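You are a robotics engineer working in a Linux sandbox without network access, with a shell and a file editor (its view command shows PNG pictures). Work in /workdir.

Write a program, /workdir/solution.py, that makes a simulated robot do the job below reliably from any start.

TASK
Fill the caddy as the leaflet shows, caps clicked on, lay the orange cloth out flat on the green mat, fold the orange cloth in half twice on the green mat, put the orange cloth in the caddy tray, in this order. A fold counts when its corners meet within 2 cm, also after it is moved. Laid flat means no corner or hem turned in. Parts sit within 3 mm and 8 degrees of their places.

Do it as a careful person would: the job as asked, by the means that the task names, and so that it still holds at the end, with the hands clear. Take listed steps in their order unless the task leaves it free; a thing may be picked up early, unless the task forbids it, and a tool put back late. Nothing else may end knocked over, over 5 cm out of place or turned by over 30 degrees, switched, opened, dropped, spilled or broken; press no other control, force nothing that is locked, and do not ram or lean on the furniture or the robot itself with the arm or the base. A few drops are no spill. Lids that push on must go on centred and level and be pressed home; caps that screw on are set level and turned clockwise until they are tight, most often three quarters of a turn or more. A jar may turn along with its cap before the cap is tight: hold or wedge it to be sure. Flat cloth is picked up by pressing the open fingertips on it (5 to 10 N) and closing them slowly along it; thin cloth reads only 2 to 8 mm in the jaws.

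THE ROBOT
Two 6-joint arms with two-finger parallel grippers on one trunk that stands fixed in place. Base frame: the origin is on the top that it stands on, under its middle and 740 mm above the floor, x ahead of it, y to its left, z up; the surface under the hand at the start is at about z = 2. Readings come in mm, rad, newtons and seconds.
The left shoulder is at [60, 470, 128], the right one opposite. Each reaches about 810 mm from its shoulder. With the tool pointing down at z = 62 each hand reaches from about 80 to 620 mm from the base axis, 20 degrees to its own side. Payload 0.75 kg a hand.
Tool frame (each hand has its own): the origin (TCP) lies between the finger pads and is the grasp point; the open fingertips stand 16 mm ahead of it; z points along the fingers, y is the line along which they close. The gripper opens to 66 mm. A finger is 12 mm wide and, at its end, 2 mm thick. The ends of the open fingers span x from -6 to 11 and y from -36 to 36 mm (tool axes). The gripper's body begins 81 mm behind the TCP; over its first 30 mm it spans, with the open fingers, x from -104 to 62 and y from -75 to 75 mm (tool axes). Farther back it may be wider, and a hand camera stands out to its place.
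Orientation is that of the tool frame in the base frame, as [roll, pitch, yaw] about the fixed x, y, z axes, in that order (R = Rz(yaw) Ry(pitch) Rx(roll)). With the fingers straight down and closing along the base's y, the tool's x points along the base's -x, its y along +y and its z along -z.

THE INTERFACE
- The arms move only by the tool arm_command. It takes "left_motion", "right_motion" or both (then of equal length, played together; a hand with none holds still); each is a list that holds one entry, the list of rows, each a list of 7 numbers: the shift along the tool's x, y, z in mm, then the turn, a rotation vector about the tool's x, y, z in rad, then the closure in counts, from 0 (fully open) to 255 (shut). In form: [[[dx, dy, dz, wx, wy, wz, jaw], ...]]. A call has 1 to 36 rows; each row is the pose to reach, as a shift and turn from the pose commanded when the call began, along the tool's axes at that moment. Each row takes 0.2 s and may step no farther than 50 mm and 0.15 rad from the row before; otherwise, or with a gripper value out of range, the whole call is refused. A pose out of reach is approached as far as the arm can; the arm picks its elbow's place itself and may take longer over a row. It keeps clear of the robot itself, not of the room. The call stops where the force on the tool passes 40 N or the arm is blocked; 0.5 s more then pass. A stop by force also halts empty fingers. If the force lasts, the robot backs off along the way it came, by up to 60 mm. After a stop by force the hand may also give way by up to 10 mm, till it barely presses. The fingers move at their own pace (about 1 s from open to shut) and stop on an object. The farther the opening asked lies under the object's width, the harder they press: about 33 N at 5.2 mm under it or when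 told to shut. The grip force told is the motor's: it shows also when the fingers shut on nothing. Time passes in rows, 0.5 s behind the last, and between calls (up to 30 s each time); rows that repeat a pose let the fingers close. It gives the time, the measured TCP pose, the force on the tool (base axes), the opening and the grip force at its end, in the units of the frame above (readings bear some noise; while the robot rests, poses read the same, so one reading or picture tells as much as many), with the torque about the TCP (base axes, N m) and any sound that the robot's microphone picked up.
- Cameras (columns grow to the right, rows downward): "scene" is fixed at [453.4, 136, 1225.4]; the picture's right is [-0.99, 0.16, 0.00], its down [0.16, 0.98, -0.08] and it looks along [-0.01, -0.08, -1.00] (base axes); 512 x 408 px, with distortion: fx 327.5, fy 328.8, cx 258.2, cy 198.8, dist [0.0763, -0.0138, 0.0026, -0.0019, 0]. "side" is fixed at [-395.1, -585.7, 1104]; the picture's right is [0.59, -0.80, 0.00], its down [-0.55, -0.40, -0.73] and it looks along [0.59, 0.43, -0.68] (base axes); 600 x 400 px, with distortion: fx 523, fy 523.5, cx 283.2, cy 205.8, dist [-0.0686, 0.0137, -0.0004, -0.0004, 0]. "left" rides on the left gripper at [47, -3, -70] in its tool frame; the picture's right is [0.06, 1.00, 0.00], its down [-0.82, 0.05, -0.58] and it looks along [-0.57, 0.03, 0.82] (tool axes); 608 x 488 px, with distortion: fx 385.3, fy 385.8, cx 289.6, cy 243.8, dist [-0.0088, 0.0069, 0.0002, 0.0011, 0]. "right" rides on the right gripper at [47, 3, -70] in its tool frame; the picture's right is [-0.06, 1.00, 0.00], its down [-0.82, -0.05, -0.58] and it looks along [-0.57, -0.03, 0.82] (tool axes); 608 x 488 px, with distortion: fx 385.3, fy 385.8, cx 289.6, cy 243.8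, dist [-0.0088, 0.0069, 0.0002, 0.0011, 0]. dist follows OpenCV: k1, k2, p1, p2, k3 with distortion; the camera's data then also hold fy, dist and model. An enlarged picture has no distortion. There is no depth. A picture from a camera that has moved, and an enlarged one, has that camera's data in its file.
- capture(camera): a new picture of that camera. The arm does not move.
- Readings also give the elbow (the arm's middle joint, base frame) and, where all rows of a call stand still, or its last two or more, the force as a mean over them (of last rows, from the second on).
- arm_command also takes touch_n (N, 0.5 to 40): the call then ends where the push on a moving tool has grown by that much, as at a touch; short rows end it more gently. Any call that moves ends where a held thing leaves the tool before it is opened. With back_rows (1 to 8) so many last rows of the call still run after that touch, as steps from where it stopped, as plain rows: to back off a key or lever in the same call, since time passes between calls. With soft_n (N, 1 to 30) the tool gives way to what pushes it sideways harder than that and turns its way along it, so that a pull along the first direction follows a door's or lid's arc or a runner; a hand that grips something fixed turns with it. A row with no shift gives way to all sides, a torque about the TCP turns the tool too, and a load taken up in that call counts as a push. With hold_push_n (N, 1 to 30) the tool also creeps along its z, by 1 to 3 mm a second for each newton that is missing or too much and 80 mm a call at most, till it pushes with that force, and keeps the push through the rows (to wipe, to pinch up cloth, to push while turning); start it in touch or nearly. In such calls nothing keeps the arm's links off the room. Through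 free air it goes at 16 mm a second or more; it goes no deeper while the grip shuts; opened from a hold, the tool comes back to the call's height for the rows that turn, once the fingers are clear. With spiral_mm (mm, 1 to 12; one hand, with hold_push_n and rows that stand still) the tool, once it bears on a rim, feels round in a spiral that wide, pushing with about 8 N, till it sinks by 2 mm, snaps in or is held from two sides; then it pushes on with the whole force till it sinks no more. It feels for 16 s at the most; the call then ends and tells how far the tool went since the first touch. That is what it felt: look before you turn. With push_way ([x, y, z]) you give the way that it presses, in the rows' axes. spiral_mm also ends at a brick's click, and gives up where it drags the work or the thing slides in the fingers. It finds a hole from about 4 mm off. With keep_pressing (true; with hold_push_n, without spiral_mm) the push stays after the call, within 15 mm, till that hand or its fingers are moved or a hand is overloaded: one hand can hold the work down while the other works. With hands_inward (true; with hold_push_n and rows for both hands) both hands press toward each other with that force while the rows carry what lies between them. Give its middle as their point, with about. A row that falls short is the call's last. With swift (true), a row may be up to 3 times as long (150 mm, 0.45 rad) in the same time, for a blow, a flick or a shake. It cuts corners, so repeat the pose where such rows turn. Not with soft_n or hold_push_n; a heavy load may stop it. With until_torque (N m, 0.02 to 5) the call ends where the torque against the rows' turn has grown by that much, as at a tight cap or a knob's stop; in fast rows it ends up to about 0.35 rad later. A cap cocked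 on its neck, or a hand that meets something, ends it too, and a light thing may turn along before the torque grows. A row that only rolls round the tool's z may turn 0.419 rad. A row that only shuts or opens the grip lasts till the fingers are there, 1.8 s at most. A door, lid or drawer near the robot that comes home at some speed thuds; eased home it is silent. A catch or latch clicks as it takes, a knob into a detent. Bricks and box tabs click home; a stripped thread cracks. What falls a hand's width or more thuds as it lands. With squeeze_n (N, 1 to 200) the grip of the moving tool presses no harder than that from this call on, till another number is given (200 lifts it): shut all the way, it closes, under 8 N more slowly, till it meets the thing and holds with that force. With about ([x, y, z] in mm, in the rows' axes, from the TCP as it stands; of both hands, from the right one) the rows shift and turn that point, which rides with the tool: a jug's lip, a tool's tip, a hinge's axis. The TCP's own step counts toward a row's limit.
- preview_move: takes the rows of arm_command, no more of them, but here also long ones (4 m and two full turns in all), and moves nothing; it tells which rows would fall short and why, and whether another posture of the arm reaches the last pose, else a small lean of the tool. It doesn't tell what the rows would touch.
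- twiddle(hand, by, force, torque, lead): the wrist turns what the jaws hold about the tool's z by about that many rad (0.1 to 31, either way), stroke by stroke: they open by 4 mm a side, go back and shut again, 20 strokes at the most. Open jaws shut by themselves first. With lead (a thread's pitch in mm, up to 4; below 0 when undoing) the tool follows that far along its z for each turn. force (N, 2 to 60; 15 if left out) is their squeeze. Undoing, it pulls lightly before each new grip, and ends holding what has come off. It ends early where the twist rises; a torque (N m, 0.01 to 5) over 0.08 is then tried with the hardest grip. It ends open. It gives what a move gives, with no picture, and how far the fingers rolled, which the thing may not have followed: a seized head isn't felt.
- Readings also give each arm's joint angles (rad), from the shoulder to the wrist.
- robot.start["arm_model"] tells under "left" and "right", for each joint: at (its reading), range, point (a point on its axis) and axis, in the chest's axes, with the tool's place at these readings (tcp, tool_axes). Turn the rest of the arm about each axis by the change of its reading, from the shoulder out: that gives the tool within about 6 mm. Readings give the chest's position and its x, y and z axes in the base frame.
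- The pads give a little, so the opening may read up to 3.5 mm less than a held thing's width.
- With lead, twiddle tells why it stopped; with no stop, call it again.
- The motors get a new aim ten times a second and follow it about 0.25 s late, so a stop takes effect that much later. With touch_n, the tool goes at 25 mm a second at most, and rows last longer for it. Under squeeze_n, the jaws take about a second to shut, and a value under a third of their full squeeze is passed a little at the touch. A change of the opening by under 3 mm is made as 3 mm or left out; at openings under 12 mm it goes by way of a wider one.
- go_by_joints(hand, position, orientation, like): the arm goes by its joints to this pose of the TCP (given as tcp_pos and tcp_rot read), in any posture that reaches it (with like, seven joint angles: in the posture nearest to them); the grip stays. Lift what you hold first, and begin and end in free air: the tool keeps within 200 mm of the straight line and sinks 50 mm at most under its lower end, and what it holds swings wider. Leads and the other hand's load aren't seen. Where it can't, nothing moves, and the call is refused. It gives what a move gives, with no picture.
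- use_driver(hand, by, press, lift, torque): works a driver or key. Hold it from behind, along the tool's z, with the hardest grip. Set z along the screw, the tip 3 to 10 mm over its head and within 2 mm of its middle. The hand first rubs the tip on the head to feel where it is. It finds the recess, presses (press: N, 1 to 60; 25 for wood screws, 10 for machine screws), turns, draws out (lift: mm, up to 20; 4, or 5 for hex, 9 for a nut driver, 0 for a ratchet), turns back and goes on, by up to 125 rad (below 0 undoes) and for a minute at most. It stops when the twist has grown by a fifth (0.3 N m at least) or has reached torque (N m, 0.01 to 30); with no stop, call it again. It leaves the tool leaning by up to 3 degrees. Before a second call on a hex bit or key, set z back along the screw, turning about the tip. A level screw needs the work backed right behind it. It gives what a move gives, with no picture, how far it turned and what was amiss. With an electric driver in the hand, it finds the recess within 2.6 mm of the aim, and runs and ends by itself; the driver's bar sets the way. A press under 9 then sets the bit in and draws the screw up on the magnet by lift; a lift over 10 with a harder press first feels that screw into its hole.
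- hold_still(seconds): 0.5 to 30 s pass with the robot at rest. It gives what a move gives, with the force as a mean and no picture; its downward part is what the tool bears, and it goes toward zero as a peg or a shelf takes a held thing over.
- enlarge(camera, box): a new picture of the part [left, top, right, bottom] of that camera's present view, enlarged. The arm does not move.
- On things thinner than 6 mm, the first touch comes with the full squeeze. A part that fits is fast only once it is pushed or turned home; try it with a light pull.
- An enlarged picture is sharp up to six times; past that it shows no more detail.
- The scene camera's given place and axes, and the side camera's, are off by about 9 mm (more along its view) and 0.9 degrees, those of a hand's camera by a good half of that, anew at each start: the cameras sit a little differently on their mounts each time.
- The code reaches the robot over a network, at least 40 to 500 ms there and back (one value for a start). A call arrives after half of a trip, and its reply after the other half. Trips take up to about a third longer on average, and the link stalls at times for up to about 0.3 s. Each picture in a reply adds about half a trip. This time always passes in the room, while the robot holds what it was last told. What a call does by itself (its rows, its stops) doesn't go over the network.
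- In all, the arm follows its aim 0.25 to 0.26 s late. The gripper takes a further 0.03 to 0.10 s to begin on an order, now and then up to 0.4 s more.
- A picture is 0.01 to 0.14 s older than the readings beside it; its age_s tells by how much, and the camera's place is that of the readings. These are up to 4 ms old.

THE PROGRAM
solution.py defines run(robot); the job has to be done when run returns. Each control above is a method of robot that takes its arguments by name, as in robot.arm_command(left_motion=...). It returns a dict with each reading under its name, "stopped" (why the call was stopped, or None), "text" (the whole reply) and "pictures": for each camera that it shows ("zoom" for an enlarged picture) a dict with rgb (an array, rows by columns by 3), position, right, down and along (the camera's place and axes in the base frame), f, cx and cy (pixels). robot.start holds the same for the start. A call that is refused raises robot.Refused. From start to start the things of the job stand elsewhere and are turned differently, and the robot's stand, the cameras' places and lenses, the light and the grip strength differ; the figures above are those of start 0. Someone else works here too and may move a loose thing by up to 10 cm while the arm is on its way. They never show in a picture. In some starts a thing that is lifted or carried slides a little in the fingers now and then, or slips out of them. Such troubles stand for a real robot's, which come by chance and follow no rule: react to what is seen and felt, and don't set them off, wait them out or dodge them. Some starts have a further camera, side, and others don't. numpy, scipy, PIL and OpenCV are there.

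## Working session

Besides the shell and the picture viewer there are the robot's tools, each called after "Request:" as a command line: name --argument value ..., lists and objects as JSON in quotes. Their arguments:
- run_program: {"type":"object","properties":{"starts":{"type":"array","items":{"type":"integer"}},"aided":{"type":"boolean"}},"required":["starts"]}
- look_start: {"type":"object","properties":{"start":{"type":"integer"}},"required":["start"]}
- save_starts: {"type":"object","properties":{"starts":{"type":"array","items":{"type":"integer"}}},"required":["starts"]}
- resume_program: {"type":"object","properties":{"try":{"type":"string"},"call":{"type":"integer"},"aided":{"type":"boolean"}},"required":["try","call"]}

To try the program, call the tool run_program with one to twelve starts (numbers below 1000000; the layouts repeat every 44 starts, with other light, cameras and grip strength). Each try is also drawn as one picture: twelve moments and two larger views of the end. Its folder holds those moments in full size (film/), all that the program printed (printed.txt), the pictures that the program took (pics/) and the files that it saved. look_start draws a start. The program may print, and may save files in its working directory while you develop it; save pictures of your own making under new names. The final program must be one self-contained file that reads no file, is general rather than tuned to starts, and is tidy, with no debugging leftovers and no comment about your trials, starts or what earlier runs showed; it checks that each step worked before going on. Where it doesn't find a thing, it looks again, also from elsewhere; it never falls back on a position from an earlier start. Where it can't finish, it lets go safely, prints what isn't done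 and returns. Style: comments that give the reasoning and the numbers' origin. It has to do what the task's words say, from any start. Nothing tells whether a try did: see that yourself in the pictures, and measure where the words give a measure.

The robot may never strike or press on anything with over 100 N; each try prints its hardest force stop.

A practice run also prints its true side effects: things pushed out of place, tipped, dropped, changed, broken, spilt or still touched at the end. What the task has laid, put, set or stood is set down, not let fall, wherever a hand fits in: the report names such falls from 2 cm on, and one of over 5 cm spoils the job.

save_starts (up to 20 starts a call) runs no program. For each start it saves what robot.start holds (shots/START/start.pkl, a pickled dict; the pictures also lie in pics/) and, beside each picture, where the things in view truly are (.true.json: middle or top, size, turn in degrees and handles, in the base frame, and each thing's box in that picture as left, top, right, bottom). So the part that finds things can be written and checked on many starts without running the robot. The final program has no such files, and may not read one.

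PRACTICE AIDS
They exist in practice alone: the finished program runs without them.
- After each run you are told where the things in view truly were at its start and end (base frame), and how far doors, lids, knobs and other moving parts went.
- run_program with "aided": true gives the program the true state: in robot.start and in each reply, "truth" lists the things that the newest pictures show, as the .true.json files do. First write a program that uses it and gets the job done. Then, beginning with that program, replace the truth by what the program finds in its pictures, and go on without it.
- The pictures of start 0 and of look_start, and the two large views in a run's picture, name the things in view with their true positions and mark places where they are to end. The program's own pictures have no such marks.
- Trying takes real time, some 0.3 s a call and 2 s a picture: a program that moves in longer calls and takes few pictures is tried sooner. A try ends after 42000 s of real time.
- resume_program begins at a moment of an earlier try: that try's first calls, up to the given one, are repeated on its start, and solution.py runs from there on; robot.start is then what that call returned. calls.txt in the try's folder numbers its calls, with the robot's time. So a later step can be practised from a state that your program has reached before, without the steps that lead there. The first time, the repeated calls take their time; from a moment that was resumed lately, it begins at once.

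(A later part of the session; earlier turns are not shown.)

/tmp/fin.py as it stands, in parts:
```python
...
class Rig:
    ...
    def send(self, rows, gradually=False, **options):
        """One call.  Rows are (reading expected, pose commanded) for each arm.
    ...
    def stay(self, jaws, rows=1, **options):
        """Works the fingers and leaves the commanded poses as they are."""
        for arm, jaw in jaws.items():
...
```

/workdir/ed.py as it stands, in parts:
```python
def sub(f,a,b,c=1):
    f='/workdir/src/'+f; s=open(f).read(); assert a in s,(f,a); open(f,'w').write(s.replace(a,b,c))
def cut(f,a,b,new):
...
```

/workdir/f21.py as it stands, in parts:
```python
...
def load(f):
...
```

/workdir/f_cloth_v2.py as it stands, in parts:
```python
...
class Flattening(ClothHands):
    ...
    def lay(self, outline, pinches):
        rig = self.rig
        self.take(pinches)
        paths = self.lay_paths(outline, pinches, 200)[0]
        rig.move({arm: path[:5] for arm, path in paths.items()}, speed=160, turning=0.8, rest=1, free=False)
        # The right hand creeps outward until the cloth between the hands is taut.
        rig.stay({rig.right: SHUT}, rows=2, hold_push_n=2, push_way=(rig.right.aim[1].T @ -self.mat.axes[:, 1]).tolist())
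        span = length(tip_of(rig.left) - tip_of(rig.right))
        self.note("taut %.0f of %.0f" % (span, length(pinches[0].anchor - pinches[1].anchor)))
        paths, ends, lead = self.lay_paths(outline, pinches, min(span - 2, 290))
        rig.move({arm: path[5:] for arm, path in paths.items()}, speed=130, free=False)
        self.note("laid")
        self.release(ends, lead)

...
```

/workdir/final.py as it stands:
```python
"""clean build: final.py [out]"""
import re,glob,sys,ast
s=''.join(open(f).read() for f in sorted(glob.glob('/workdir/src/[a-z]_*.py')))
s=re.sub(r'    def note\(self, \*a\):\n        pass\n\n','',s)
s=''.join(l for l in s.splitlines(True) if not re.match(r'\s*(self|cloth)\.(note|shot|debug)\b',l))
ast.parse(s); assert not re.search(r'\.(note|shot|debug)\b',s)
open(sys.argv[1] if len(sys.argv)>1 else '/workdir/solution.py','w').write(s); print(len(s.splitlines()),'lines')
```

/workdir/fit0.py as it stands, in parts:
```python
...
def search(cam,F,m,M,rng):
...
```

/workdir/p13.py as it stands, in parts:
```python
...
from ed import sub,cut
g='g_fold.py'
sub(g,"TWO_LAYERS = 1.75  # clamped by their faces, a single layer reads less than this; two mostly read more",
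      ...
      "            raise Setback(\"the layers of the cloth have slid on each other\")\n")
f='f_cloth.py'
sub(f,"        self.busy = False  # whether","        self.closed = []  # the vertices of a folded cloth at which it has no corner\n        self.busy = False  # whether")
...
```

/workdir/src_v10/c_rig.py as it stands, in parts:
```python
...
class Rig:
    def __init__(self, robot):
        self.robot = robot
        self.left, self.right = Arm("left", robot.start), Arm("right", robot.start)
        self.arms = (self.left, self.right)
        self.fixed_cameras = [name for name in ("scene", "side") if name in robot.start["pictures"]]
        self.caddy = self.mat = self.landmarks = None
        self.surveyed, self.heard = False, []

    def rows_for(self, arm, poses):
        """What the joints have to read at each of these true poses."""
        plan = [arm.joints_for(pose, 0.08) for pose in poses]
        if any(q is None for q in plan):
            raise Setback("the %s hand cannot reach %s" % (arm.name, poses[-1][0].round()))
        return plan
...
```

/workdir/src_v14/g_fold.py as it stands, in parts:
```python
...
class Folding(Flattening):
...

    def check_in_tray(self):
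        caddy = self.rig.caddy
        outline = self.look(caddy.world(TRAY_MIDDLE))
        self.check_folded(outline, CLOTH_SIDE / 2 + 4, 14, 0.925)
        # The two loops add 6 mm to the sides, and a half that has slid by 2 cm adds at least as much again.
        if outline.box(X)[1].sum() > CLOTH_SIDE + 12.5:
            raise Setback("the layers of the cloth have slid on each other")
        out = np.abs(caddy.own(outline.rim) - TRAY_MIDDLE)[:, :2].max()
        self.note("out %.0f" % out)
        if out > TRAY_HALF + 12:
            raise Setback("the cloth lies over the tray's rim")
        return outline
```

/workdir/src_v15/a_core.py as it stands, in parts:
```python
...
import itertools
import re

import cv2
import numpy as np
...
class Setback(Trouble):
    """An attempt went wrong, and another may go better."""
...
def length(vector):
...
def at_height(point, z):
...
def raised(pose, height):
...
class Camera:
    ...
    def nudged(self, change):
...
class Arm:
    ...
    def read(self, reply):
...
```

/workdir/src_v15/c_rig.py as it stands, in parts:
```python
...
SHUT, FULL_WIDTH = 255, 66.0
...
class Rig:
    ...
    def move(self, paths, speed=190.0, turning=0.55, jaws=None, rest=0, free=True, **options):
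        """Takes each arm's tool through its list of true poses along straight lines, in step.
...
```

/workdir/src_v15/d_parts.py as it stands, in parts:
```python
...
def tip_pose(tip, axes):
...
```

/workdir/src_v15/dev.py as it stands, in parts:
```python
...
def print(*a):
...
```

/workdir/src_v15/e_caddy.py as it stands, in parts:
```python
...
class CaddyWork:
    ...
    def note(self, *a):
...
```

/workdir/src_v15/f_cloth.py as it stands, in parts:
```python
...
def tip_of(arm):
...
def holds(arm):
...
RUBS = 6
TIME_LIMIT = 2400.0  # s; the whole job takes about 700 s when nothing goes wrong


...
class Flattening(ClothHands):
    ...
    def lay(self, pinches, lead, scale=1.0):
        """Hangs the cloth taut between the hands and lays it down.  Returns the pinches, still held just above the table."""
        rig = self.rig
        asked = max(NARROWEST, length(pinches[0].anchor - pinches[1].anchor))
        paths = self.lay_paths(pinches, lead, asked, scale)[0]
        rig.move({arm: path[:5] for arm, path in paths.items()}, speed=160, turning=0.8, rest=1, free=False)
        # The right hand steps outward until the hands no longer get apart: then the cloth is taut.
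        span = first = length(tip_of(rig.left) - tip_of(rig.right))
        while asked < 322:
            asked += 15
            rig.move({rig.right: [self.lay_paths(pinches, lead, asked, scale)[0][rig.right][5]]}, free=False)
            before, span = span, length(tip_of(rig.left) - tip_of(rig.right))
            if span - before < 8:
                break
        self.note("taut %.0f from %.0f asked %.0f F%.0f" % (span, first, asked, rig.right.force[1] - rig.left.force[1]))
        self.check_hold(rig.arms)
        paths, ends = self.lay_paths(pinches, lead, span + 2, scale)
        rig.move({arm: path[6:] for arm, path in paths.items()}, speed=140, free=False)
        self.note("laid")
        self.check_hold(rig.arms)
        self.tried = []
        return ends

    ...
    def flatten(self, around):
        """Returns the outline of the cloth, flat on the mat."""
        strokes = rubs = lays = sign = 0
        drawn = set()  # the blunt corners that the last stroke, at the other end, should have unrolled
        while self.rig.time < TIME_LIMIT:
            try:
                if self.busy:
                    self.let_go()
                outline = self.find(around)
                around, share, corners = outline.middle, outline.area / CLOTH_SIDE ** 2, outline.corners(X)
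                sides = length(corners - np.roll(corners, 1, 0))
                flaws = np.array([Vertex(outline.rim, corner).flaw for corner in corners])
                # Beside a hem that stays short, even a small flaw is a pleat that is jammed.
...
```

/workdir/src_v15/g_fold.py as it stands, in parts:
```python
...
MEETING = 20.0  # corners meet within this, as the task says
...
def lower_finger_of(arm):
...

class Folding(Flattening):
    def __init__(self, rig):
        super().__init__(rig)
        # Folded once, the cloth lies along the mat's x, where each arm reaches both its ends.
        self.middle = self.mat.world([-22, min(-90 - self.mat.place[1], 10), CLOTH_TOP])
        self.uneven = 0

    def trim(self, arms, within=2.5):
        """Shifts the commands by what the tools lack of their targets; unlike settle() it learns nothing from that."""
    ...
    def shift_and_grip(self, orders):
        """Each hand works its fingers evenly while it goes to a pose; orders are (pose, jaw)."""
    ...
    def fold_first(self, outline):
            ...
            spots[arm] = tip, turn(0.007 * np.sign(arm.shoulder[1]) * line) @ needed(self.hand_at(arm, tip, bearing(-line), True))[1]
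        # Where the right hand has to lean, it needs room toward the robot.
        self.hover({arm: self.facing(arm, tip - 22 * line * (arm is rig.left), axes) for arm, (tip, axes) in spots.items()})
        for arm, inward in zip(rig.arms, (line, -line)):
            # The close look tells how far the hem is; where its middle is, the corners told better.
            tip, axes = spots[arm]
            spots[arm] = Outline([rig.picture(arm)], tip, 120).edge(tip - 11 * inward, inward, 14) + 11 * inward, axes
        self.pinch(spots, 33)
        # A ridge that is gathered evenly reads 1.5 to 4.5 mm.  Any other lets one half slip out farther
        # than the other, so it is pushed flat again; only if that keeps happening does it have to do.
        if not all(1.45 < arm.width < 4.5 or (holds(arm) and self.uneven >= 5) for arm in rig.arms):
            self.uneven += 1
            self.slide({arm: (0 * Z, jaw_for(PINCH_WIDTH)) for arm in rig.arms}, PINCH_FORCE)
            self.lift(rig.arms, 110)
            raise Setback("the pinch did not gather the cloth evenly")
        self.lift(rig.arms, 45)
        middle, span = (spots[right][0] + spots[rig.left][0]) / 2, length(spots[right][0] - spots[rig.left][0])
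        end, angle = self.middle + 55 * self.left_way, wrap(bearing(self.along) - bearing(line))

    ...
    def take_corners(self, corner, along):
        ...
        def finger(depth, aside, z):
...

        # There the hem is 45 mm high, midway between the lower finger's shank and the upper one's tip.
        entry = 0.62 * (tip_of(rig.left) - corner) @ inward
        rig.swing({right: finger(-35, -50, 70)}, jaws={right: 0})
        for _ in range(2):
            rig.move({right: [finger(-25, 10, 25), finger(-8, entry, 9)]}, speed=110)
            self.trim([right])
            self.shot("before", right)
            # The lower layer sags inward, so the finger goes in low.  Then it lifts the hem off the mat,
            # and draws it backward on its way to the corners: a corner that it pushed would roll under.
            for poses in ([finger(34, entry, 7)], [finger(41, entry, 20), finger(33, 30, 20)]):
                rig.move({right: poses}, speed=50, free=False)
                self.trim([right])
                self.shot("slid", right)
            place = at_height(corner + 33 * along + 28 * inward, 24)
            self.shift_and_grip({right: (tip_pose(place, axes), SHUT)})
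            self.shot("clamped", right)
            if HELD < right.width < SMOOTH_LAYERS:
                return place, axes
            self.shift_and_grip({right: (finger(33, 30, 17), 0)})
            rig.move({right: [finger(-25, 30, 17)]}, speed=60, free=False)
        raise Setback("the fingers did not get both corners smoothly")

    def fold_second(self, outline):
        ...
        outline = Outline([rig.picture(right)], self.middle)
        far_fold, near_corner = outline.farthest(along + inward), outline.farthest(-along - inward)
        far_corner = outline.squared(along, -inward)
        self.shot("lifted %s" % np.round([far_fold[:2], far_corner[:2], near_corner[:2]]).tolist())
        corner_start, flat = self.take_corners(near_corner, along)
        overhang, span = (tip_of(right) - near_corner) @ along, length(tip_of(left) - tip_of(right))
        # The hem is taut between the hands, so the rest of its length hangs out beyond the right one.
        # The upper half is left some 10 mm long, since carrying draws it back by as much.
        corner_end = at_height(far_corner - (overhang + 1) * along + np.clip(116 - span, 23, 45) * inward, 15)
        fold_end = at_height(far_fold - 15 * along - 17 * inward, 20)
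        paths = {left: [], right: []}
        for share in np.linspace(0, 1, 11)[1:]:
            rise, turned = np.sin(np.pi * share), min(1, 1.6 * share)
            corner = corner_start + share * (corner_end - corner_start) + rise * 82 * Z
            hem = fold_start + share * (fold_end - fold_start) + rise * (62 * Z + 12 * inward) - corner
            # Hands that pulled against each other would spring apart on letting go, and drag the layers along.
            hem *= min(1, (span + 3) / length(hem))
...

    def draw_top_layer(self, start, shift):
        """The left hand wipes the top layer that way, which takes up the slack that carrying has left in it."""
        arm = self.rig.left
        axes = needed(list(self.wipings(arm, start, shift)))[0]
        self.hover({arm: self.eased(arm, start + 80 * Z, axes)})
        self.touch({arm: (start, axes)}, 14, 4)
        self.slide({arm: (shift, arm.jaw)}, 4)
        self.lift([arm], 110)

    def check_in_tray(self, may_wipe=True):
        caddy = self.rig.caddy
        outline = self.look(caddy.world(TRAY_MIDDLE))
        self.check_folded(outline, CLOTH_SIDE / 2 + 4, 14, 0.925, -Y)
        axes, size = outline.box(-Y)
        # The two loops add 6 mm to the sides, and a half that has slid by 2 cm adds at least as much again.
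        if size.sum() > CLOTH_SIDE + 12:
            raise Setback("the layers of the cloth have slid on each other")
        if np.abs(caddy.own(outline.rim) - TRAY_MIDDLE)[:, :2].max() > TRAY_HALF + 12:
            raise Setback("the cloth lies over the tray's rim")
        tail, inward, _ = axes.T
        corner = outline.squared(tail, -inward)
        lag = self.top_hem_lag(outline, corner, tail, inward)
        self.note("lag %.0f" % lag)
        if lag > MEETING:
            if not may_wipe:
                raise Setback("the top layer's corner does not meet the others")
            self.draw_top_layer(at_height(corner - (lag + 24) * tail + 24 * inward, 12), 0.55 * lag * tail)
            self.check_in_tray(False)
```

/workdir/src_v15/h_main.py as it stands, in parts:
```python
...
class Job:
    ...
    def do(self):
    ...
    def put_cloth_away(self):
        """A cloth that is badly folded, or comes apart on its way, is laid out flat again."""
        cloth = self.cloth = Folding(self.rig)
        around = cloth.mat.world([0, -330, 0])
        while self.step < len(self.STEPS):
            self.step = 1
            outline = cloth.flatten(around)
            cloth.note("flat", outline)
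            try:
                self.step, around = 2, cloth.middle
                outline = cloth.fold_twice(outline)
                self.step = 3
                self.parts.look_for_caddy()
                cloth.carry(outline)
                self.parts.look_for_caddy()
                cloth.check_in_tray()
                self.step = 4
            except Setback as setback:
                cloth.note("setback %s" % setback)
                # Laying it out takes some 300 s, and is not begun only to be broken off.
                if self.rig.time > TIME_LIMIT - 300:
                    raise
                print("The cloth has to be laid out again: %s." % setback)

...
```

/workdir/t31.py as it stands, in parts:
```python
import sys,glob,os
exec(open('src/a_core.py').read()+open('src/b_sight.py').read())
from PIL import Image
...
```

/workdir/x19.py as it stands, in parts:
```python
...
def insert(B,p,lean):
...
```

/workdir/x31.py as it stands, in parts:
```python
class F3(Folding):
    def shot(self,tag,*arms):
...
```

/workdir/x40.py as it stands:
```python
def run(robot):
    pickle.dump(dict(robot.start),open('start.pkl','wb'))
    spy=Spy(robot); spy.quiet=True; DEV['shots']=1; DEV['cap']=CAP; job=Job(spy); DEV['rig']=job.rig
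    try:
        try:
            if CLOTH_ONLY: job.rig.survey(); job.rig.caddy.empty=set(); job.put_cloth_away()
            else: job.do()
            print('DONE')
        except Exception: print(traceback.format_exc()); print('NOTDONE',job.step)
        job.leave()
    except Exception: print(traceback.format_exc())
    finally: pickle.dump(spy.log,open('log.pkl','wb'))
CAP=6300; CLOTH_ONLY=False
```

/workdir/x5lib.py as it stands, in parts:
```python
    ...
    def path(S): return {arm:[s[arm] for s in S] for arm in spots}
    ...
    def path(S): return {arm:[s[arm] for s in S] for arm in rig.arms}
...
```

```bash
cd /workdir; cat > /tmp/e16.py <<'EOF'
import sys; sys.path.insert(0,'/workdir')
from ed import *
cut('g_fold.py','            # The lower layer sags inward, so the finger goes in low.','            self.shift_and_grip({right: (tip_pose(place, axes), SHUT)})','''            # The lower layer sags inward, so the finger goes in low and well past its hem.  It comes
            # backward on its way to the corners: a corner that it pushed would roll under.
            for pose in (finger(36, entry, 7), finger(26, 30, 7)):
                rig.move({right: [pose]}, speed=50, free=False)
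                self.trim([right])
                self.shot("slid", right)
            place = at_height(corner + 28 * along + 28 * inward, 21)
''')
sub('g_fold.py','''(finger(33, 30, 17), 0)})
            rig.move({right: [finger(-25, 30, 17)]}''','''(finger(28, 30, 14), 0)})
            rig.move({right: [finger(-25, 30, 14)]}''')
sub('g_fold.py','(overhang + 1) * along + np.clip(116 - span, 23, 45)','(overhang + 2) * along + np.clip(115 - span, 22, 44)')
sub('g_fold.py','''        # A ridge that is gathered evenly reads 1.5 to 4.5 mm.  Any other lets one half slip out farther
        # than the other, so it is pushed flat again; only if that keeps happening does it have to do.
        if not all(1.45 < arm.width < 4.5 or (holds(arm) and self.uneven >= 5) for arm in rig.arms):''',
'''        # A ridge that is gathered evenly reads up to 6 mm, and no less than some 1.5 mm where the hand
        # leans.  Any other lets one half slip out farther than the other, so it is pushed flat again;
        # only if that keeps happening does it have to do.
        if not all(least < arm.width < 6 or (holds(arm) and self.uneven >= 5) for arm, least in zip(rig.arms, (1.2, 1.45))):''')
cut('g_fold.py','    def draw_top_layer(','    def check_in_tray(','')
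sub('g_fold.py','def check_in_tray(self, may_wipe=True):','def check_in_tray(self):')
s=open('/workdir/src/g_fold.py').read()
i=s.index('        if lag > MEETING:')
s=s[:i]+'''        if lag > MEETING:
            raise Setback("the top layer's corner does not meet the others")
'''
open('/workdir/src/g_fold.py','w').write(s)
sub('f_cloth.py','TIME_LIMIT = 2400.0  # s; the whole job takes about 700 s when nothing goes wrong\n','')
sub('f_cloth.py','while self.rig.time < TIME_LIMIT:','while self.rig.time_spent() < 1:')
sub('f_cloth.py','span = first = length(tip_of(rig.left) - tip_of(rig.right))','span = length(tip_of(rig.left) - tip_of(rig.right))')
sub('f_cloth.py','"taut %.0f from %.0f asked %.0f F%.0f" % (span, first, asked,','"taut %.0f asked %.0f F%.0f" % (span, asked,')
sub('h_main.py','''                # Laying it out takes some 300 s, and is not begun only to be broken off.
                if self.rig.time > TIME_LIMIT - 300:''','''                # Laying it out takes about a tenth of the time, and is not begun only to be broken off.
                if self.rig.time_spent() > 0.89:''')
sub('a_core.py','import re\n','import re\nimport time\n')
EOF
python3 /tmp/e16.py; cat ed.py; sed -n 1,125p src/c_rig.py
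```

```text
def sub(f,a,b,c=1):
    f='/workdir/src/'+f; s=open(f).read(); assert a in s,(f,a); open(f,'w').write(s.replace(a,b,c))
def cut(f,a,b,new):
    f='/workdir/src/'+f; s=open(f).read(); i=s.index(a); j=s.index(b,i) if b else len(s); open(f,'w').write(s[:i]+new+s[j:])


# ---------------------------------------------------------------------------
# The robot as a whole: moving its arms to true poses, and looking.
# ---------------------------------------------------------------------------

ROW_TIME, ROWS_A_CALL = 0.2, 36
SHUT, FULL_WIDTH = 255, 66.0
# Views of a point from which an arm's errors can be told apart, as
# (heading away from the arm's own, lean, spin, distance).
CALIBRATION_VIEWS = [(0, 0.0, 0, 400), (0.45, 0.35, 0.3, 280), (0, 0.0, 0.9, 260), (0, 0.55, 0, 270),
                     (-0.45, 0.3, -0.3, 250), (0, 0.0, -0.9, 260)]


def jaw_for(width):
    return int(round(np.clip(SHUT * (1 - width / FULL_WIDTH), 0, SHUT)))


def jaw_steps(arm, count):
    """Even steps to the opening asked for.  Under 12 mm the gripper follows no small steps, so that part is one."""
    jaws = np.linspace(jaw_for(arm.width), arm.jaw, count + 1)[1:]
    return np.where(jaws > jaw_for(13), max(arm.jaw, jaw_for(13)), jaws)


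class Rig:
    def __init__(self, robot):
        self.robot = robot
        self.left, self.right = Arm("left", robot.start), Arm("right", robot.start)
        self.arms = (self.left, self.right)
        self.fixed_cameras = [name for name in ("scene", "side") if name in robot.start["pictures"]]
        self.caddy = self.mat = self.landmarks = None
        self.surveyed, self.heard, self.time = False, [], 0.0

    def rows_for(self, arm, poses):
        """What the joints have to read at each of these true poses."""
        plan = [arm.joints_for(pose, 0.08) for pose in poses]
        if any(q is None for q in plan):
            raise Setback("the %s hand cannot reach %s" % (arm.name, poses[-1][0].round()))
        return plan

    def move(self, paths, speed=190.0, turning=0.55, jaws=None, rest=0, free=True, **options):
        """Takes each arm's tool through its list of true poses along straight lines, in step.

        Speed is in mm/s and turning in rad/s.  `free` says that nothing pushes on the tools, so
        that where they end tells of the joints' friction.
        """
        corners = {arm: [arm.target or arm.pose] + list(path) for arm, path in paths.items()}
        poses = {arm: [] for arm in paths}
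        for k in range(len(next(iter(paths.values())))):
            seconds = max(max(length(c[k + 1][0] - c[k][0]) / speed,
                              length(turn_of(c[k][1].T @ c[k + 1][1])) / turning) for c in corners.values())
            count = max(1, int(np.ceil(seconds / ROW_TIME)))
            for arm, c in corners.items():
                poses[arm] += [between(c[k], c[k + 1], (n + 1) / count) for n in range(count)]
        plans = {arm: self.rows_for(arm, poses[arm] + poses[arm][-1:] * rest) for arm in paths}
        for arm, path in paths.items():
            arm.target = path[-1]
        return self.play(plans, jaws, free, **options)

    def swing(self, goals, jaws=None):
        """Takes each arm to a true pose by turning its joints evenly, which no wrist can snag on."""
        ends = {arm: self.rows_for(arm, [pose])[0] for arm, pose in goals.items()}
        count = 1 + int(max(np.abs(q - arm.q).max() for arm, q in ends.items()) / 0.12)
        for arm, pose in goals.items():
            arm.target = pose
        return self.play({arm: list(np.linspace(arm.q, q, count + 1)[1:]) for arm, q in ends.items()}, jaws)

    def play(self, plans, jaws=None, free=True, **options):
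        """Sends each arm through its list of joint readings; returns the last reply."""
        before = {arm: arm.q for arm in plans}
        for arm, jaw in (jaws or {}).items():
            arm.jaw = jaw
        steps = {arm: [(arm.forward(arm.q), arm.aim)] + [(arm.forward(q), arm.command_for(q)) for q in plan]
                 for arm, plan in plans.items()}
        rows = {arm: [] for arm in plans}
        for k in range(1, len(next(iter(steps.values())))):
            # A row may step 50 mm and 0.15 rad at the most; a longer one is cut up.
            count = 1 + int(max(max(length(s[k][1][0] - s[k - 1][1][0]) / 48,
                                    length(turn_of(s[k - 1][1][1].T @ s[k][1][1])) / 0.135) for s in steps.values()))
            for arm, s in steps.items():
                rows[arm] += [tuple(between(a, b, (n + 1) / count) for a, b in zip(s[k - 1], s[k]))
                              for n in range(count)]
        first, total = 0, len(next(iter(rows.values())))
        while first < total:
            # Beyond 1.4 rad from a call's start, rotation vectors step farther than their turns do.
            last = first + 1
            while last < min(total, first + ROWS_A_CALL) and all(
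                    length(turn_of(arm.aim[1].T @ rows[arm][last][1][1])) < 1.4 for arm in rows):
                last += 1
            reply = self.send({arm: rows[arm][first:last] for arm in rows}, **options)
            first = total if reply["stopped"] else last
        for arm in plans:
            if free and not reply["stopped"]:
                arm.learn(before[arm])
        return reply

    def send(self, rows, gradually=False, **options):
        """One call.  Rows are (reading expected, pose commanded) for each arm.

        The fingers are told their new opening at once, or gradually over the rows.
        """
        motions = {}
        for arm, steps in rows.items():
            position, axes = arm.aim
            jaws = jaw_steps(arm, len(steps)) if gradually else [arm.jaw] * len(steps)
            motions[arm.name + "_motion"] = [[
                [*map(float, axes.T @ (aim[0] - position)), *map(float, turn_of(axes.T @ aim[1])), int(round(jaw))]
                for (_, aim), jaw in zip(steps, jaws)]]
        try:
            reply = self.robot.arm_command(**motions, **options)
        except self.robot.Refused as refusal:
            raise Setback("a move was refused: %s" % refusal)
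        self.heard.append(str(reply.get("heard", "")))
        self.time = reply["time_s"]
        shortfalls = [float(mm) + 100 * float(rad) for mm, rad in re.findall(r"short by ([\d.]+) mm and ([\d.]+) rad", reply["text"])]
        if max(shortfalls, default=0) > 15 and not reply["stopped"] and any(
                np.abs(motion)[..., :6].max() > 1e-6 for motion in motions.values()):
            reply["stopped"] = "out of reach"
        for arm in self.arms:
            arm.read(reply)
        for arm, steps in rows.items():
            expected, arm.aim = steps[-1]
            if "is now the measured one" in (reply["stopped"] or "") and "touch_n" not in options:
                arm.aim = arm.reading
            elif reply["stopped"]:
```

```bash
cd /workdir; cat > /tmp/e17.py <<'EOF'
import sys; sys.path.insert(0,'/workdir')
from ed import *
sub('c_rig.py','''(0, 0.0, -0.9, 260)]
''','''(0, 0.0, -0.9, 260)]
# The job takes about 700 s on the robot's clock when nothing goes wrong, and seven times as long in
# real time.  Both are bounded, so that the hands are clear before a try is cut off at 42000 s.
TIME_LIMIT, REAL_TIME_LIMIT = 5000.0, 18000.0
''')
sub('c_rig.py','''        self.surveyed, self.heard, self.time = False, [], 0.0
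''','''        self.surveyed, self.heard = False, []
        self.time, self.began = 0.0, time.monotonic()

    def time_spent(self):
        """The share of the time allowed that has gone."""
        return max(self.time / TIME_LIMIT, (time.monotonic() - self.began) / REAL_TIME_LIMIT)
''')
EOF
python3 /tmp/e17.py; ./mk.sh x40.py; cat dry10.py | head -40; (timeout 250 python3 dry10.py 2>&1 | tail -15 | cut -c1-200) & python3 final.py /tmp/fin.py; python3 -m pyflakes /tmp/fin.py 2>&1 | head; wait
```

```text
exec(open('/workdir/dry4.py').read().split("if len(sys.argv)==1")[0])
Folding.trim=lambda *a:None; G['holds']=lambda a:a.jaw==255
def sg(self,orders,_=0):
    self.rig.move({a:[p] for a,(p,j) in orders.items()})
    for a,(p,j) in orders.items(): a.jaw=j
Folding.shift_and_grip=sg
W=[2.]
Arm.width=property(lambda s:W[0],lambda s,v:None)
def note(s,tag,o=None,pair=()):
    S['tag']=tag[:12]
    if tag=='laid': S['poly']=rect(s.middle,X,280,144)
    if tag.startswith('lifted'): W[0]=S['w2']
    if tag.startswith(('nearly','over')): print('  ',tag)
ClothHands.note=note; ClothHands.shot=lambda s,t,*a:note(s,t)
for my in (-40,-140):
  for dx,dy,a,w2 in ((20,32,0,2.),(8,20,.08,2.),(8,20,-.08,2.),(-14,-32,0,2.)):
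    rig,w=make(my); print(my,dx,dy,a); W[0]=2.; S['w2']=w2
    S['poly']=rect(w.spot+dx*X+dy*Y,level(a),276,276); S['C']=S['poly'][:120:30]; o=w.look(w.spot)
    def f():
        o2=w.fold_first(o); w.fold_second(o2)
    attempt('fold',f); rig.left.jaw=rig.right.jaw=0
    S['poly']=rect(w.middle+69*X,level(a/3),140,140); o=w.look(w.middle)
    attempt('carry',lambda:w.carry(o))
2842 lines
python3.13: No module named pyflakes
   over [[476.0, -34.0], [463.0, -139.0]]
-40 8 20 -0.08
   over [[476.0, -34.0], [463.0, -139.0]]
-40 -14 -32 0
   over [[476.0, -34.0], [463.0, -139.0]]
-140 20 32 0
   over [[477.0, -75.0], [463.0, -180.0]]
-140 8 20 0.08
   over [[477.0, -75.0], [463.0, -180.0]]
-140 8 20 -0.08
   over [[477.0, -75.0], [463.0, -180.0]]
-140 -14 -32 0
  WARN fold left [ 205. -114.   47.] elbow 0.42 pitch 1.51 step 0.16 gap 159
  WARN fold left [ 205. -114.   21.] elbow 0.46 pitch 1.51 step 0.04 gap 144
   over [[477.0, -75.0], [463.0, -180.0]]
```

```bash
cd /workdir; grep -n "debug\|swell" src/[a-z]_*.py | head -20; python3 - <<'EOF'
import ast,re,collections
s=open('/tmp/fin.py').read(); t=ast.parse(s)
words=collections.Counter(re.findall(r'[A-Za-z_]\w*',re.sub(r'#.*','',s)))
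defs=[n.name for n in ast.walk(t) if isinstance(n,(ast.FunctionDef,ast.ClassDef))]
consts=[x.id for n in t.body if isinstance(n,ast.Assign) for tg in n.targets for x in ast.walk(tg) if isinstance(x,ast.Name)]
imps=[a.name for n in t.body if isinstance(n,(ast.Import,ast.ImportFrom)) for a in n.names]
print('unused',[d for d in defs+consts+imps if words[d]<2])
# unused locals
for f in ast.walk(t):
    if isinstance(f,ast.FunctionDef):
        st={n.id for n in ast.walk(f) if isinstance(n,ast.Name) and isinstance(n.ctx,ast.Store)}|{a.arg for a in f.args.args}
        ld={n.id for n in ast.walk(f) if isinstance(n,ast.Name) and isinstance(n.ctx,ast.Load)}
        u=st-ld-{'_','self'}
        if u: print(f.name,u)
at=collections.defaultdict(set)
for n in ast.walk(t):
    if isinstance(n,ast.Attribute): at[n.attr].add(type(n.ctx).__name__)
print('attrs never read',[a for a,c in at.items() if c=={'Store'}])
print([ (i+1,l.strip()[:90]) for i,l in enumerate(s.splitlines()) if re.search(r'\b(truth|trial|start \d|run \d|runs\b|TODO|pickle|open\()',l)])
EOF
```

```text
src/b_sight.py:244:        self.debug = (edges(change), shown, found, pixels)
src/d_parts.py:113:            # Blur and gloss swell or shrink the whole outline by up to half a pixel: the last unknown.
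src/d_parts.py:131:        self.debug = (marks, pixels, normals, found); self.swell = change[6]
unused ['lower_finger_of', 'numpy']
press_home {'reply'}
__init__ {'cells'}
attrs never read ['force', 'change']
[(143, '# One arm: its kinematics, and how the truth and the command differ from its readings.'), (328, "# Sizes as measured in pictures.  The caddy's own x runs from its tray to its row of wells"), (2108, '# The trail runs near the robot, where the right hand gets high enough and the left one re')]
```

```bash
cd /workdir; grep -n "\.force\b\|\.change\b\|lower_finger_of\|cells" src/[a-z]_*.py | cut -c1-170 | head -20; grep -n "def press_home" -A34 src/e_caddy.py | cut -c1-170; sed -n 236,250p src/b_sight.py | cut -c1-170; sed -n 124,136p src/d_parts.py | cut -c1-170
```

```text
src/a_core.py:192:        self.force = np.array(reply[self.name + "_wrist_force"], float)
src/b_sight.py:240:        self.camera, self.change = camera.nudged(change), change
src/f_cloth.py:56:    """The cloth's footprint, from pictures taken from several sides, in cells of 1 mm."""
src/f_cloth.py:65:            for cells, mask in zip((covered, bare), cloth_and_table(camera)):
src/f_cloth.py:66:                cells |= sample(np.pad(mask, 1).astype(np.float32), pixels + 1) > 0.5
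src/f_cloth.py:585:        self.note("taut %.0f asked %.0f F%.0f" % (span, asked, rig.right.force[1] - rig.left.force[1]))
src/g_fold.py:26:def lower_finger_of(arm):
395:    def press_home(self, part):
396-        """Presses on the cap with the shut fingertips, till it is heard to snap on."""
397-        rig, arm = self.rig, self.arm
398-        top = part.foot + part.height * Z
399-        pose = tip_pose(top, tool_axes(arm.heading(top)))
400-        rig.move({arm: [(at_height(pose[0], arm.pose[0][2]), pose[1])]}, jaws={arm: SHUT})
401-        for force in (30, 36, 40, 40):
402-            rig.move({arm: [raised(pose, 20), raised(pose, 7)]}, speed=100)
403-            rig.settle([arm], 1.2, 2)
404-            way = arm.sinking_way()
405-            if force <= 30:
406-                reply = rig.stay({arm: SHUT}, rows=8, hold_push_n=force, push_way=(way @ arm.aim[1]).tolist())
407-            else:
408-                reply = rig.send({arm: [(raised(arm.reading, -min(deep, 7)), (arm.aim[0] + deep * way, arm.aim[1]))
409-                                        for deep in range(3, 48, 3)]}, touch_n=force)
410-            self.note("press", part, force, reply, arm.pose[0] - pose[0])
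411-            rig.move({arm: [raised(arm.pose, 20), tip_pose(at_height(top, CRUISE + 15), pose[1])]}, speed=130, free=False)
412-            rig.fix_aim(arm)
413-            if "snap" in " ".join(rig.heard):
414-                break
415-        rig.stay({arm: 0})
416-
417-    def put_in(self, part):
418-        """Carries the load to its place in the caddy and leaves it there."""
419-        rig, arm = self.rig, self.arm
420-        rig.heard.clear()
421-        for _ in range(3):
422-            way = self.best_way(part, self.seat_of(part)[0], [self.lean], upright=True)
423-            if way is None:
424-                raise Setback("there is no room for the hand at the %s's place" % part.name)
425-            self.note("put", part, way)
426-            self.travel(way.poses[0])
427-            if self.sight_seat(part, way):
428-                break
429-            rig.rise([arm], way.poses[0][0][2])
            # The weak pull toward what was expected settles whatever few edges leave open.
            change = least_squares(lambda c: np.r_[misses(c), c / spread], change, loss="soft_l1",
                                   f_scale=reach / 6, x_scale=spread).x
        found[found] = np.abs(misses(change)) < 1.0
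        self.camera, self.change = camera.nudged(change), change
        self.places = np.ravel([mark.place for mark in landmarks]) + change[6:]
        self.count, self.share = found.sum(), found.sum() / max(1, shown.sum())
        self.good = self.count >= 50 and self.share >= 0.7
        self.debug = (edges(change), shown, found, pixels)
        if self.good:
            # The matches are boiled down to a few equations.  Neighbours err together, so each
            # counts as good to a pixel; and the arm's model fits any one pose to 0.3 mm and 1 mrad.
            rows = np.linalg.qr(np.c_[slopes(misses, change, spread * 1e-3), misses(change)], mode="r")[:-1]
            wobble = rows[:, :6] * np.repeat([0.3, 0.001], 3)
            self.equations = np.linalg.solve(np.linalg.cholesky(np.eye(len(rows)) + wobble @ wobble.T), rows)
            marks, pixels, normals, outward, found = self.edges(camera, part, moved(change), cover, width)
            if found.sum() < 6:
                break
            change = least_squares(costs, change).x
        self.pose, self.count = moved(change), 0 if found.sum() < 6 else (np.abs(misses(change)) < 1.2).sum()
        self.share = self.count / max(1, len(marks))
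        self.good = self.count >= 12 and self.share >= 0.4
        self.debug = (marks, pixels, normals, found); self.swell = change[6]

    @staticmethod
    def edges(camera, part, pose, cover, width):
        """Marks (height, radius, angle) on the visible edges, and where the picture has each."""
        labels = np.zeros(cover.shape, np.int32)
```

```bash
cd /workdir; cat > /tmp/e18.py <<'EOF'
import sys; sys.path.insert(0,'/workdir')
from ed import *
sub('e_caddy.py','reply = rig.stay({arm: SHUT}, rows=8,','rig.stay({arm: SHUT}, rows=8,')
sub('e_caddy.py','''reply = rig.send({arm: [(raised(arm.reading, -min(deep, 7)), (arm.aim[0] + deep * way, arm.aim[1]))
                                        for deep''','''rig.send({arm: [(raised(arm.reading, -min(deep, 7)), (arm.aim[0] + deep * way, arm.aim[1]))
                                for deep''')
sub('e_caddy.py','''            self.note("press", part, force, reply, arm.pose[0] - pose[0])\n''','')
sub('a_core.py','''        self.force = np.array(reply[self.name + "_wrist_force"], float)\n''','')
sub('f_cloth.py','"taut %.0f asked %.0f F%.0f" % (span, asked, rig.right.force[1] - rig.left.force[1])','"taut %.0f asked %.0f" % (span, asked)')
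sub('b_sight.py','self.camera, self.change = camera.nudged(change), change','self.camera = camera.nudged(change)')
cut('g_fold.py','def lower_finger_of(','class Folding','')
sub('a_core.py','how the truth and the command differ from its readings','how its true pose and its command differ from its readings')
EOF
python3 /tmp/e18.py; python3 final.py /tmp/fin.py; grep -n "force\b" /tmp/fin.py | grep "\.force" | head; cat replay.py | head -40; cat smoke.py | head -30; sed -n '/^class CaddyWork/,/def press_home/p' /tmp/fin.py | tail -150 | cut -c1-150
```

```text
2837 lines
"""replay.py RUNDIR: feeds a try's logged replies to the current dev build (caddy part), until they run out"""
import sys,os,types,builtins,pickle,time,glob,json
d='/workdir/runs/'+sys.argv[1]
src=open('/workdir/solution.py').read(); G={}; exec(src,G); globals().update(G); print=builtins.print; G['print']=print
os.makedirs('/tmp/dry',exist_ok=True); os.chdir('/tmp/dry')
log=pickle.load(open(d+'/log.pkl','rb')); pics=[f for f in sorted(glob.glob(d+'/pics/*.png')) if '/000_' not in f]
class End(Exception): pass
class Fake:
    start=pickle.load(open(d+'/start.pkl','rb')); Refused=KeyError; i=0; p=0
    def __getattr__(s,k):
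        def g(**kw):
            if s.i>=len(log) or log[s.i]['call']!=k: raise End((s.i,k))
            r=dict(log[s.i]); s.i+=1
            if k in('capture','enlarge'):
                f=pics[s.p]; s.p+=1; j=json.load(open(f[:-3]+'json')); j['rgb']=cv2.imread(f)[...,::-1].copy(); r['pictures']={kw['camera']:j}
            return r
        return g
spy=Spy(Fake()); spy.quiet=True; job=Job(spy); DEV['rig']=job.rig
_fp=G['find_part']
def fp(part,views,spots,lying):
    t=time.time(); r=_fp(part,views,spots,lying); print('   find',part.name,lying,len(views),'%.2f'%r[0],r[1],r[2]*10,'%.1fs'%(time.time()-t)); return r
G['find_part']=fp
try: job.rig.survey(); job.parts.fill()
except End as e: print('end',e)
print(spy.truth['screen spray'])
# smoke.py RUN N : runs solution.py against N replayed calls of RUN, then an ideal kinematic mock
import sys,os,pickle,glob,json,copy,cv2,numpy as np
from scipy.spatial.transform import Rotation as Rot
run,N=os.path.abspath(sys.argv[1]),int(sys.argv[2])
G={}; exec(compile(open('/workdir/solution.py').read(),'solution.py','exec'),G)
def pic(f):
    d=json.load(open(f[:-4]+'.json')); d['rgb']=cv2.imread(f)[...,::-1].copy(); return d
class Mock:
    class Refused(Exception): pass
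    def __init__(s):
        st=int(run.split('start')[1])%44; s.start=pickle.load(open(f'/workdir/shots/{st}/start.pkl','rb')); s.log=pickle.load(open(run+'/log.pkl','rb')); s.n=0
        s.start['truth']=json.load(open(f'/workdir/shots/{st}/pics/000_scene.true.json')); s.start['truth']=s.start['truth']['things'] if isinstance(s.start['truth'],dict) else s.start['truth']
        s.files=[f for f in sorted(glob.glob(run+'/pics/*.png')) if not os.path.basename(f).startswith('000_')]; s.last=s.start; s.pics=dict(s.start['pictures']); s.arm={h:G['Arm'](h,s.start) for h in('left','right')}; s.cmd=None
    def replay(s,k):
        s.n+=1
        if s.n>min(N,len(s.log)): return None
        l=dict(s.log[s.n-1])
        if l['call']!=k: print('replay diverged at',s.n,k,l['call']); s.n=10**6; return None
        if k in('capture','enlarge'):
            p=pic(s.files.pop(0)); c=l['kw']['camera']; l['pictures']={c if k=='capture' else 'zoom':p}
            if k=='capture': s.pics[c]=p
        else: s.last=l
        return l
    def capture(s,camera):
        r=s.replay('capture')
        if r: return r
        p=dict(s.pics[camera])
        if camera in s.arm:
            a=s.arm[camera]; a.read(s.last); P,R=a.reading; M=R@a.mount[1]; p.update(position=P+R@a.mount[0],right=M[:,0],down=M[:,1],along=M[:,2])
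            rig=G['DEV']['rig']; A=getattr(rig,camera)
            raise Trouble("the hand cannot get at the " + part.name)
        self.travel(way.poses[0], jaw_for(part.opening))
        # The first look is from as far up the way as shows the whole part.
        k = next((k for k in (3, 4) if arm.lens.placed(*arm.eye(way.poses[k])).sees(part.skin((part.foot, part.axis)), 8).all()), 5)
        rig.move({arm: way.poses[1:k + 1]})
        for _ in range(4):
            if not self.spot(part, rig.picture(arm), 4) or length(part.foot - planned) > 14:
                rig.move({arm: way.poses[k::-1]})
                part.foot = None
                raise Setback("the %s is not where it was" % part.name)
            part.foot[2] = planned[2] + np.clip(part.foot[2] - planned[2], -1.5, 1.5)
            for share in np.linspace(1, 0, 7):
                shift = part.foot - planned - (1 - share) * level(way.heading) * ((part.foot - planned) @ level(way.heading))
                poses = [(place + shift, axes) for place, axes in way.poses]
                if all(arm.reaches(pose, 0.33) for pose in poses):
                    break
            if k == 6 and length(arm.pose[0] - poses[6][0]) < 2:
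                break
            rig.move({arm: poses[min(k + 1, 5):6] + [raised(poses[6], 2)]}, speed=100)
            rig.move({arm: poses[6:]}, free=False)
            k = 6
        place, axes = arm.pose
        self.hold, self.lean = ((part.foot - place) @ axes * [1, 0, 1], Z @ axes), way.lean
        if part.lies:
            # The closing fingers turn it square to themselves.  The lean is the one that would stand it up.
            self.hold = self.hold[0], unit(part.axis @ axes * [1, 0, 1])
            self.lean = np.arctan2(-self.hold[1][0], -self.hold[1][2]) % (2 * np.pi)
        rig.stay({arm: SHUT})
        # The pads give, so a held thing reads up to 3.5 mm too narrow.
        if not -4.5 < arm.width - 2 * part.radius + 1 * (part.on is None) < 2:
            rig.stay({arm: jaw_for(part.opening)})
            rig.move({arm: poses[5::-1]})
            part.foot = None
            raise Setback("the fingers missed the " + part.name)
        self.load, part.foot, part.axis = part, None, Z
        rig.move({arm: [raised(poses[6], 4)] + poses[5::-1]}, speed=130)
        self.check_load(rig.picture(arm))

    def let_go(self, way):
        """Opens the fingers, leaves the load where it stands and draws back along the way."""
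        rig, arm, part = self.rig, self.arm, self.load
        part.foot, self.load = self.load_pose()[0], None
        rig.stay({arm: jaw_for(part.opening - 4)})
        aside = (arm.pose[0] - way.poses[6][0]) * [1, 1, 0]
        arm.target = None
        rig.move({arm: [(place + aside, axes) for place, axes in way.poses[4::-2]]}, speed=130, free=False)
        if not arm.aim_known:
            rig.fix_aim(arm)

    def standing_spots(self):
        """Yields where the load could stand so that upright fingers can take it, as (room, foot, axis, way)."""
        for own in STAGES:
            foot = self.rig.mat.world([*own, MAT_TOP * (own[1] < MAT_HALF[1])])
            way = self.best_way(self.load, foot, [self.lean])
            if way:
                yield min(way.gap, self.gap([grip_pose(self.load, foot, self.arm.heading(foot), 0)], self.load.opening, [])), foot, Z, way

    def lying_spots(self):
        """Yields where the load could lie so that leaning fingers can take it and stand it up."""
        part = self.load
        for own, aside in itertools.product(STAGES[:6], (1.2, -1.2, 1.6, -1.6, 0.8, -0.8)):
            middle = self.rig.mat.world([*own, MAT_TOP + part.radius])
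            part.axis = -level(self.arm.heading(middle) + aside)
            foot = middle - part.height / 2 * part.axis
            pose = self.held_pose(foot, bearing(-self.hold[1][0] * part.axis), 0, part.axis)
            ways = self.rated_way(pose, *slant_of(pose[1]), part, foot)[1], self.lying_way(part, foot, [])
            if all(ways):
                yield min(way.gap for way in ways), foot, part.axis, ways[0]

    def stage(self):
        """Sets the load down where the fingers can take it better; upright, if the hold allows."""
        rig, arm, part = self.rig, self.arm, self.load
        best, stands = None, self.lean < LEANS[-1] + 0.05
        for spot in self.standing_spots() if stands else self.lying_spots():
            best = max(best or spot, spot, key=merit)
            if best[0] >= 6:
                break
        if best is None:
            raise Trouble("there is no free spot to set the %s on" % part.name)
        _, foot, part.axis, way = best
        self.travel(way.poses[0])
        rig.move({arm: way.poses[1:6]}, speed=130)
        # Seen or not, the load has to be set down; the soft arm makes up for what it may have slid.
        with contextlib.suppress(Setback):
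            self.check_load(rig.picture(arm))
        end = self.held_pose(foot, way.heading, way.lean) if stands else way.poses[6]
        rig.move({arm: [raised(end, 6)]}, speed=60)
        rig.move({arm: [raised(end, -2.5 if stands else -1)]}, speed=30, free=False)
        self.let_go(way)
        part.foot[2] = foot[2]

    def seat_of(self, part):
        """Where the part's foot is to end, and how far above that it first meets the well or its holder."""
        if part.well:
            return at_height(self.rig.caddy.well(part.well), CADDY_FLOOR), CADDY_TOP - CADDY_FLOOR
        return part.on.foot + part.seat * Z, part.depth

    def sight_seat(self, part, way):
        """Looks past the load at its well or holder from close by, so that the arm's errors cancel."""
        rig, arm = self.rig, self.arm
        seat, depth = self.seat_of(part)
        marks = (part.on.around(np.array([[0.5], [0.75]]) * part.on.height, part.on.radius, np.arange(0, 6.2, 0.4))[0].reshape(-1, 3)
                 if part.on else round_edge(seat + depth * Z, part.radius + 3, BRIGHTER)[:, :3])
        top, best = seat + (max(depth, part.on.height - part.seat if part.on else 0) + 12) * Z, (-np.inf, way.poses[0])
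        for offset in itertools.product((-20, 0, 20), (-48, -32, -16, 0, 16, 32, 48), (0, 20, 50)):
            pose = self.held_pose(top + turn(Z * way.heading) @ offset, way.heading, way.lean)
            camera = arm.lens.placed(*arm.eye(pose))
            clear = sample(self.cover(camera, [part.on], pose), camera.project(marks), 0) == 0
            worth = (camera.sees(marks, 8) & clear).mean() - length(offset) / 200
            if worth > best[0] and arm.reaches(pose) and self.gap([pose], arm.width, [], part.skin(self.hold)) > 6:
                best = (worth, pose)
        pose = best[1]
        rig.move({arm: [(at_height(pose[0], max(pose[0][2], arm.pose[0][2])), pose[1]), pose]}, speed=130)
        camera = rig.picture(arm)
        self.check_load(camera)
        self.check_upright()
        if part.on:
            return self.spot(part.on, camera, 3)
        well = find_well(camera, rig.caddy.well(part.well), WELLS[part.well][2], self.cover(camera))
        if well is not None:
            self.shift_caddy(rig.caddy.place + well - rig.caddy.well(part.well))
        return well is not None

    def enter(self, part, way):
        """Lowers the load till it has sunk into its well or onto its holder; False if it never does."""
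        rig, arm = self.rig, self.arm
        seat, depth = self.seat_of(part)
        # The first approach can be 5 mm off, so it stays above the spray's nozzle.
        hover = 3.5 + (max(part.on.height - part.seat - depth, 0) if part.on else 0)
        over = self.held_pose(seat + (depth + hover + 20) * Z, way.heading, way.lean)
        height = max(over[0][2], arm.pose[0][2])
        rig.move({arm: [(at_height(arm.pose[0], height), over[1]), (at_height(over[0], height), over[1]), over]}, speed=120)
        bias, gains = np.zeros(3), itertools.chain([0.8, 0.8, 0.5], itertools.repeat(0.35))
        for along, across in NUDGES:
            mouth = seat + depth * Z + along * level(way.heading) + across * level(way.heading + np.pi / 2)
            for within in np.arange(0.4, 1, 0.08):
                self.check_load(rig.ease_in(arm, self.held_pose(mouth + hover * Z - bias, way.heading, way.lean)))
                miss = self.load_pose()[0] - mouth - hover * Z
                self.check_upright()
                bias, ready, hover = bias + next(gains) * miss, length(miss[:2]) < within and hover < 5, 3.5
                if ready:
                    break
            # The soft joints keep the push to some 10 N if the load lands on the rim.
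            rig.ease_on(arm, np.clip(3.5 + miss[2], 0, 8) + 4.3)
            rig.picture(arm)
            if self.load_pose()[0][2] < mouth[2] - 2.3:
                return True
        return False

    def press_home(self, part):
```

```bash
cd /workdir; cat > rc.py <<'EOF'
"""rc.py RUNDIR: feeds a try's logged replies, without truth, to the clean build"""
import sys,os,pickle,glob,json,cv2,traceback
d='/workdir/runs/'+sys.argv[1]; G={}; exec(compile(open('/tmp/fin.py').read(),'fin.py','exec'),G)
log=pickle.load(open(d+'/log.pkl','rb')); pics=[f for f in sorted(glob.glob(d+'/pics/*.png')) if '/000_' not in f]
class End(BaseException): pass
class Fake:
    start=pickle.load(open(d+'/start.pkl','rb')); start.pop('truth',0); Refused=KeyError; i=0; p=0
    def __getattr__(s,k):
        def g(**kw):
            while s.i<len(log) and log[s.i]['call']!=k and log[s.i]['call']=='capture': s.i+=1; s.p+=1
            if s.i>=len(log) or log[s.i]['call']!=k: raise End((s.i,len(log),k,[f.name for f in traceback.extract_stack()][2:]))
            r=dict(log[s.i]); r.pop('truth',0); s.i+=1
            if k in('capture','enlarge'):
                f=pics[s.p]; s.p+=1; j=json.load(open(f[:-3]+'json')); j['rgb']=cv2.imread(f)[...,::-1].copy(); r['pictures']={kw['camera']:j}
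            return r
        return g
try: G['run'](Fake())
except End as e: print('end',e)
EOF
(timeout 200 python3 rc.py 063_start50 2>&1 | tail -5 | cut -c1-300) & (timeout 200 python3 rc.py 063_start57 2>&1 | tail -5 | cut -c1-300); wait
```

```text
end (441, 477, 'arm_command', ['do', 'put_cloth_away', 'fold_twice', 'fold_second', 'trim', 'send', 'g'])
end (524, 560, 'arm_command', ['do', 'put_cloth_away', 'fold_twice', 'fold_second', 'trim', 'send', 'g'])
```

```bash
cd /workdir; cp -r src src_v16; python3 final.py; cp solution.py sol_v16.py; sed -n '/def check_in_tray/,$p' solution.py | head -95
```

```text
2837 lines
    def check_in_tray(self):
        caddy = self.rig.caddy
        outline = self.look(caddy.world(TRAY_MIDDLE))
        self.check_folded(outline, CLOTH_SIDE / 2 + 4, 14, 0.925, -Y)
        axes, size = outline.box(-Y)
        # The two loops add 6 mm to the sides, and a half that has slid by 2 cm adds at least as much again.
        if size.sum() > CLOTH_SIDE + 12:
            raise Setback("the layers of the cloth have slid on each other")
        if np.abs(caddy.own(outline.rim) - TRAY_MIDDLE)[:, :2].max() > TRAY_HALF + 12:
            raise Setback("the cloth lies over the tray's rim")
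        tail, inward, _ = axes.T
        corner = outline.squared(tail, -inward)
        lag = self.top_hem_lag(outline, corner, tail, inward)
        if lag > MEETING:
            raise Setback("the top layer's corner does not meet the others")


# ---------------------------------------------------------------------------
# The job.
# ---------------------------------------------------------------------------


class Job:
    STEPS = ["fill the caddy", "lay the cloth out flat", "fold it in half twice", "put it in the tray"]

    def __init__(self, robot):
        self.rig = Rig(robot)
        self.parts, self.cloth, self.step = CaddyWork(self.rig), None, 0

    def do(self):
        self.rig.survey()
        self.parts.fill()
        self.rig.go_home(self.rig.arms)
        self.put_cloth_away()

    def put_cloth_away(self):
        """A cloth that is badly folded, or comes apart on its way, is laid out flat again."""
        cloth = self.cloth = Folding(self.rig)
        around = cloth.mat.world([0, -330, 0])
        while self.step < len(self.STEPS):
            self.step = 1
            outline = cloth.flatten(around)
            try:
                self.step, around = 2, cloth.middle
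                outline = cloth.fold_twice(outline)
                self.step = 3
                self.parts.look_for_caddy()
                cloth.carry(outline)
                self.parts.look_for_caddy()
                cloth.check_in_tray()
                self.step = 4
            except Setback as setback:
                # Laying it out takes about a tenth of the time, and is not begun only to be broken off.
                if self.rig.time_spent() > 0.89:
                    raise
                print("The cloth has to be laid out again: %s." % setback)

    def leave(self):
        """Sets down what the hands still hold, and takes them clear of everything."""
        for _ in range(3):
            try:
                if self.parts.load:
                    self.parts.recover()
                if self.cloth:
                    self.cloth.let_go()
                else:
                    self.rig.go_home(self.rig.arms)
                return
            except Trouble as trouble:
                print("The hands are not yet clear: %s." % trouble)


def run(robot):
    job = Job(robot)
    try:
        job.do()
        print("The job is done.")
    except Exception as trouble:  # Whatever went wrong, the hands still have to let go.
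        print("Not done: %s (%s)." % (", ".join(job.STEPS[job.step:]), trouble))
    job.leave()
```

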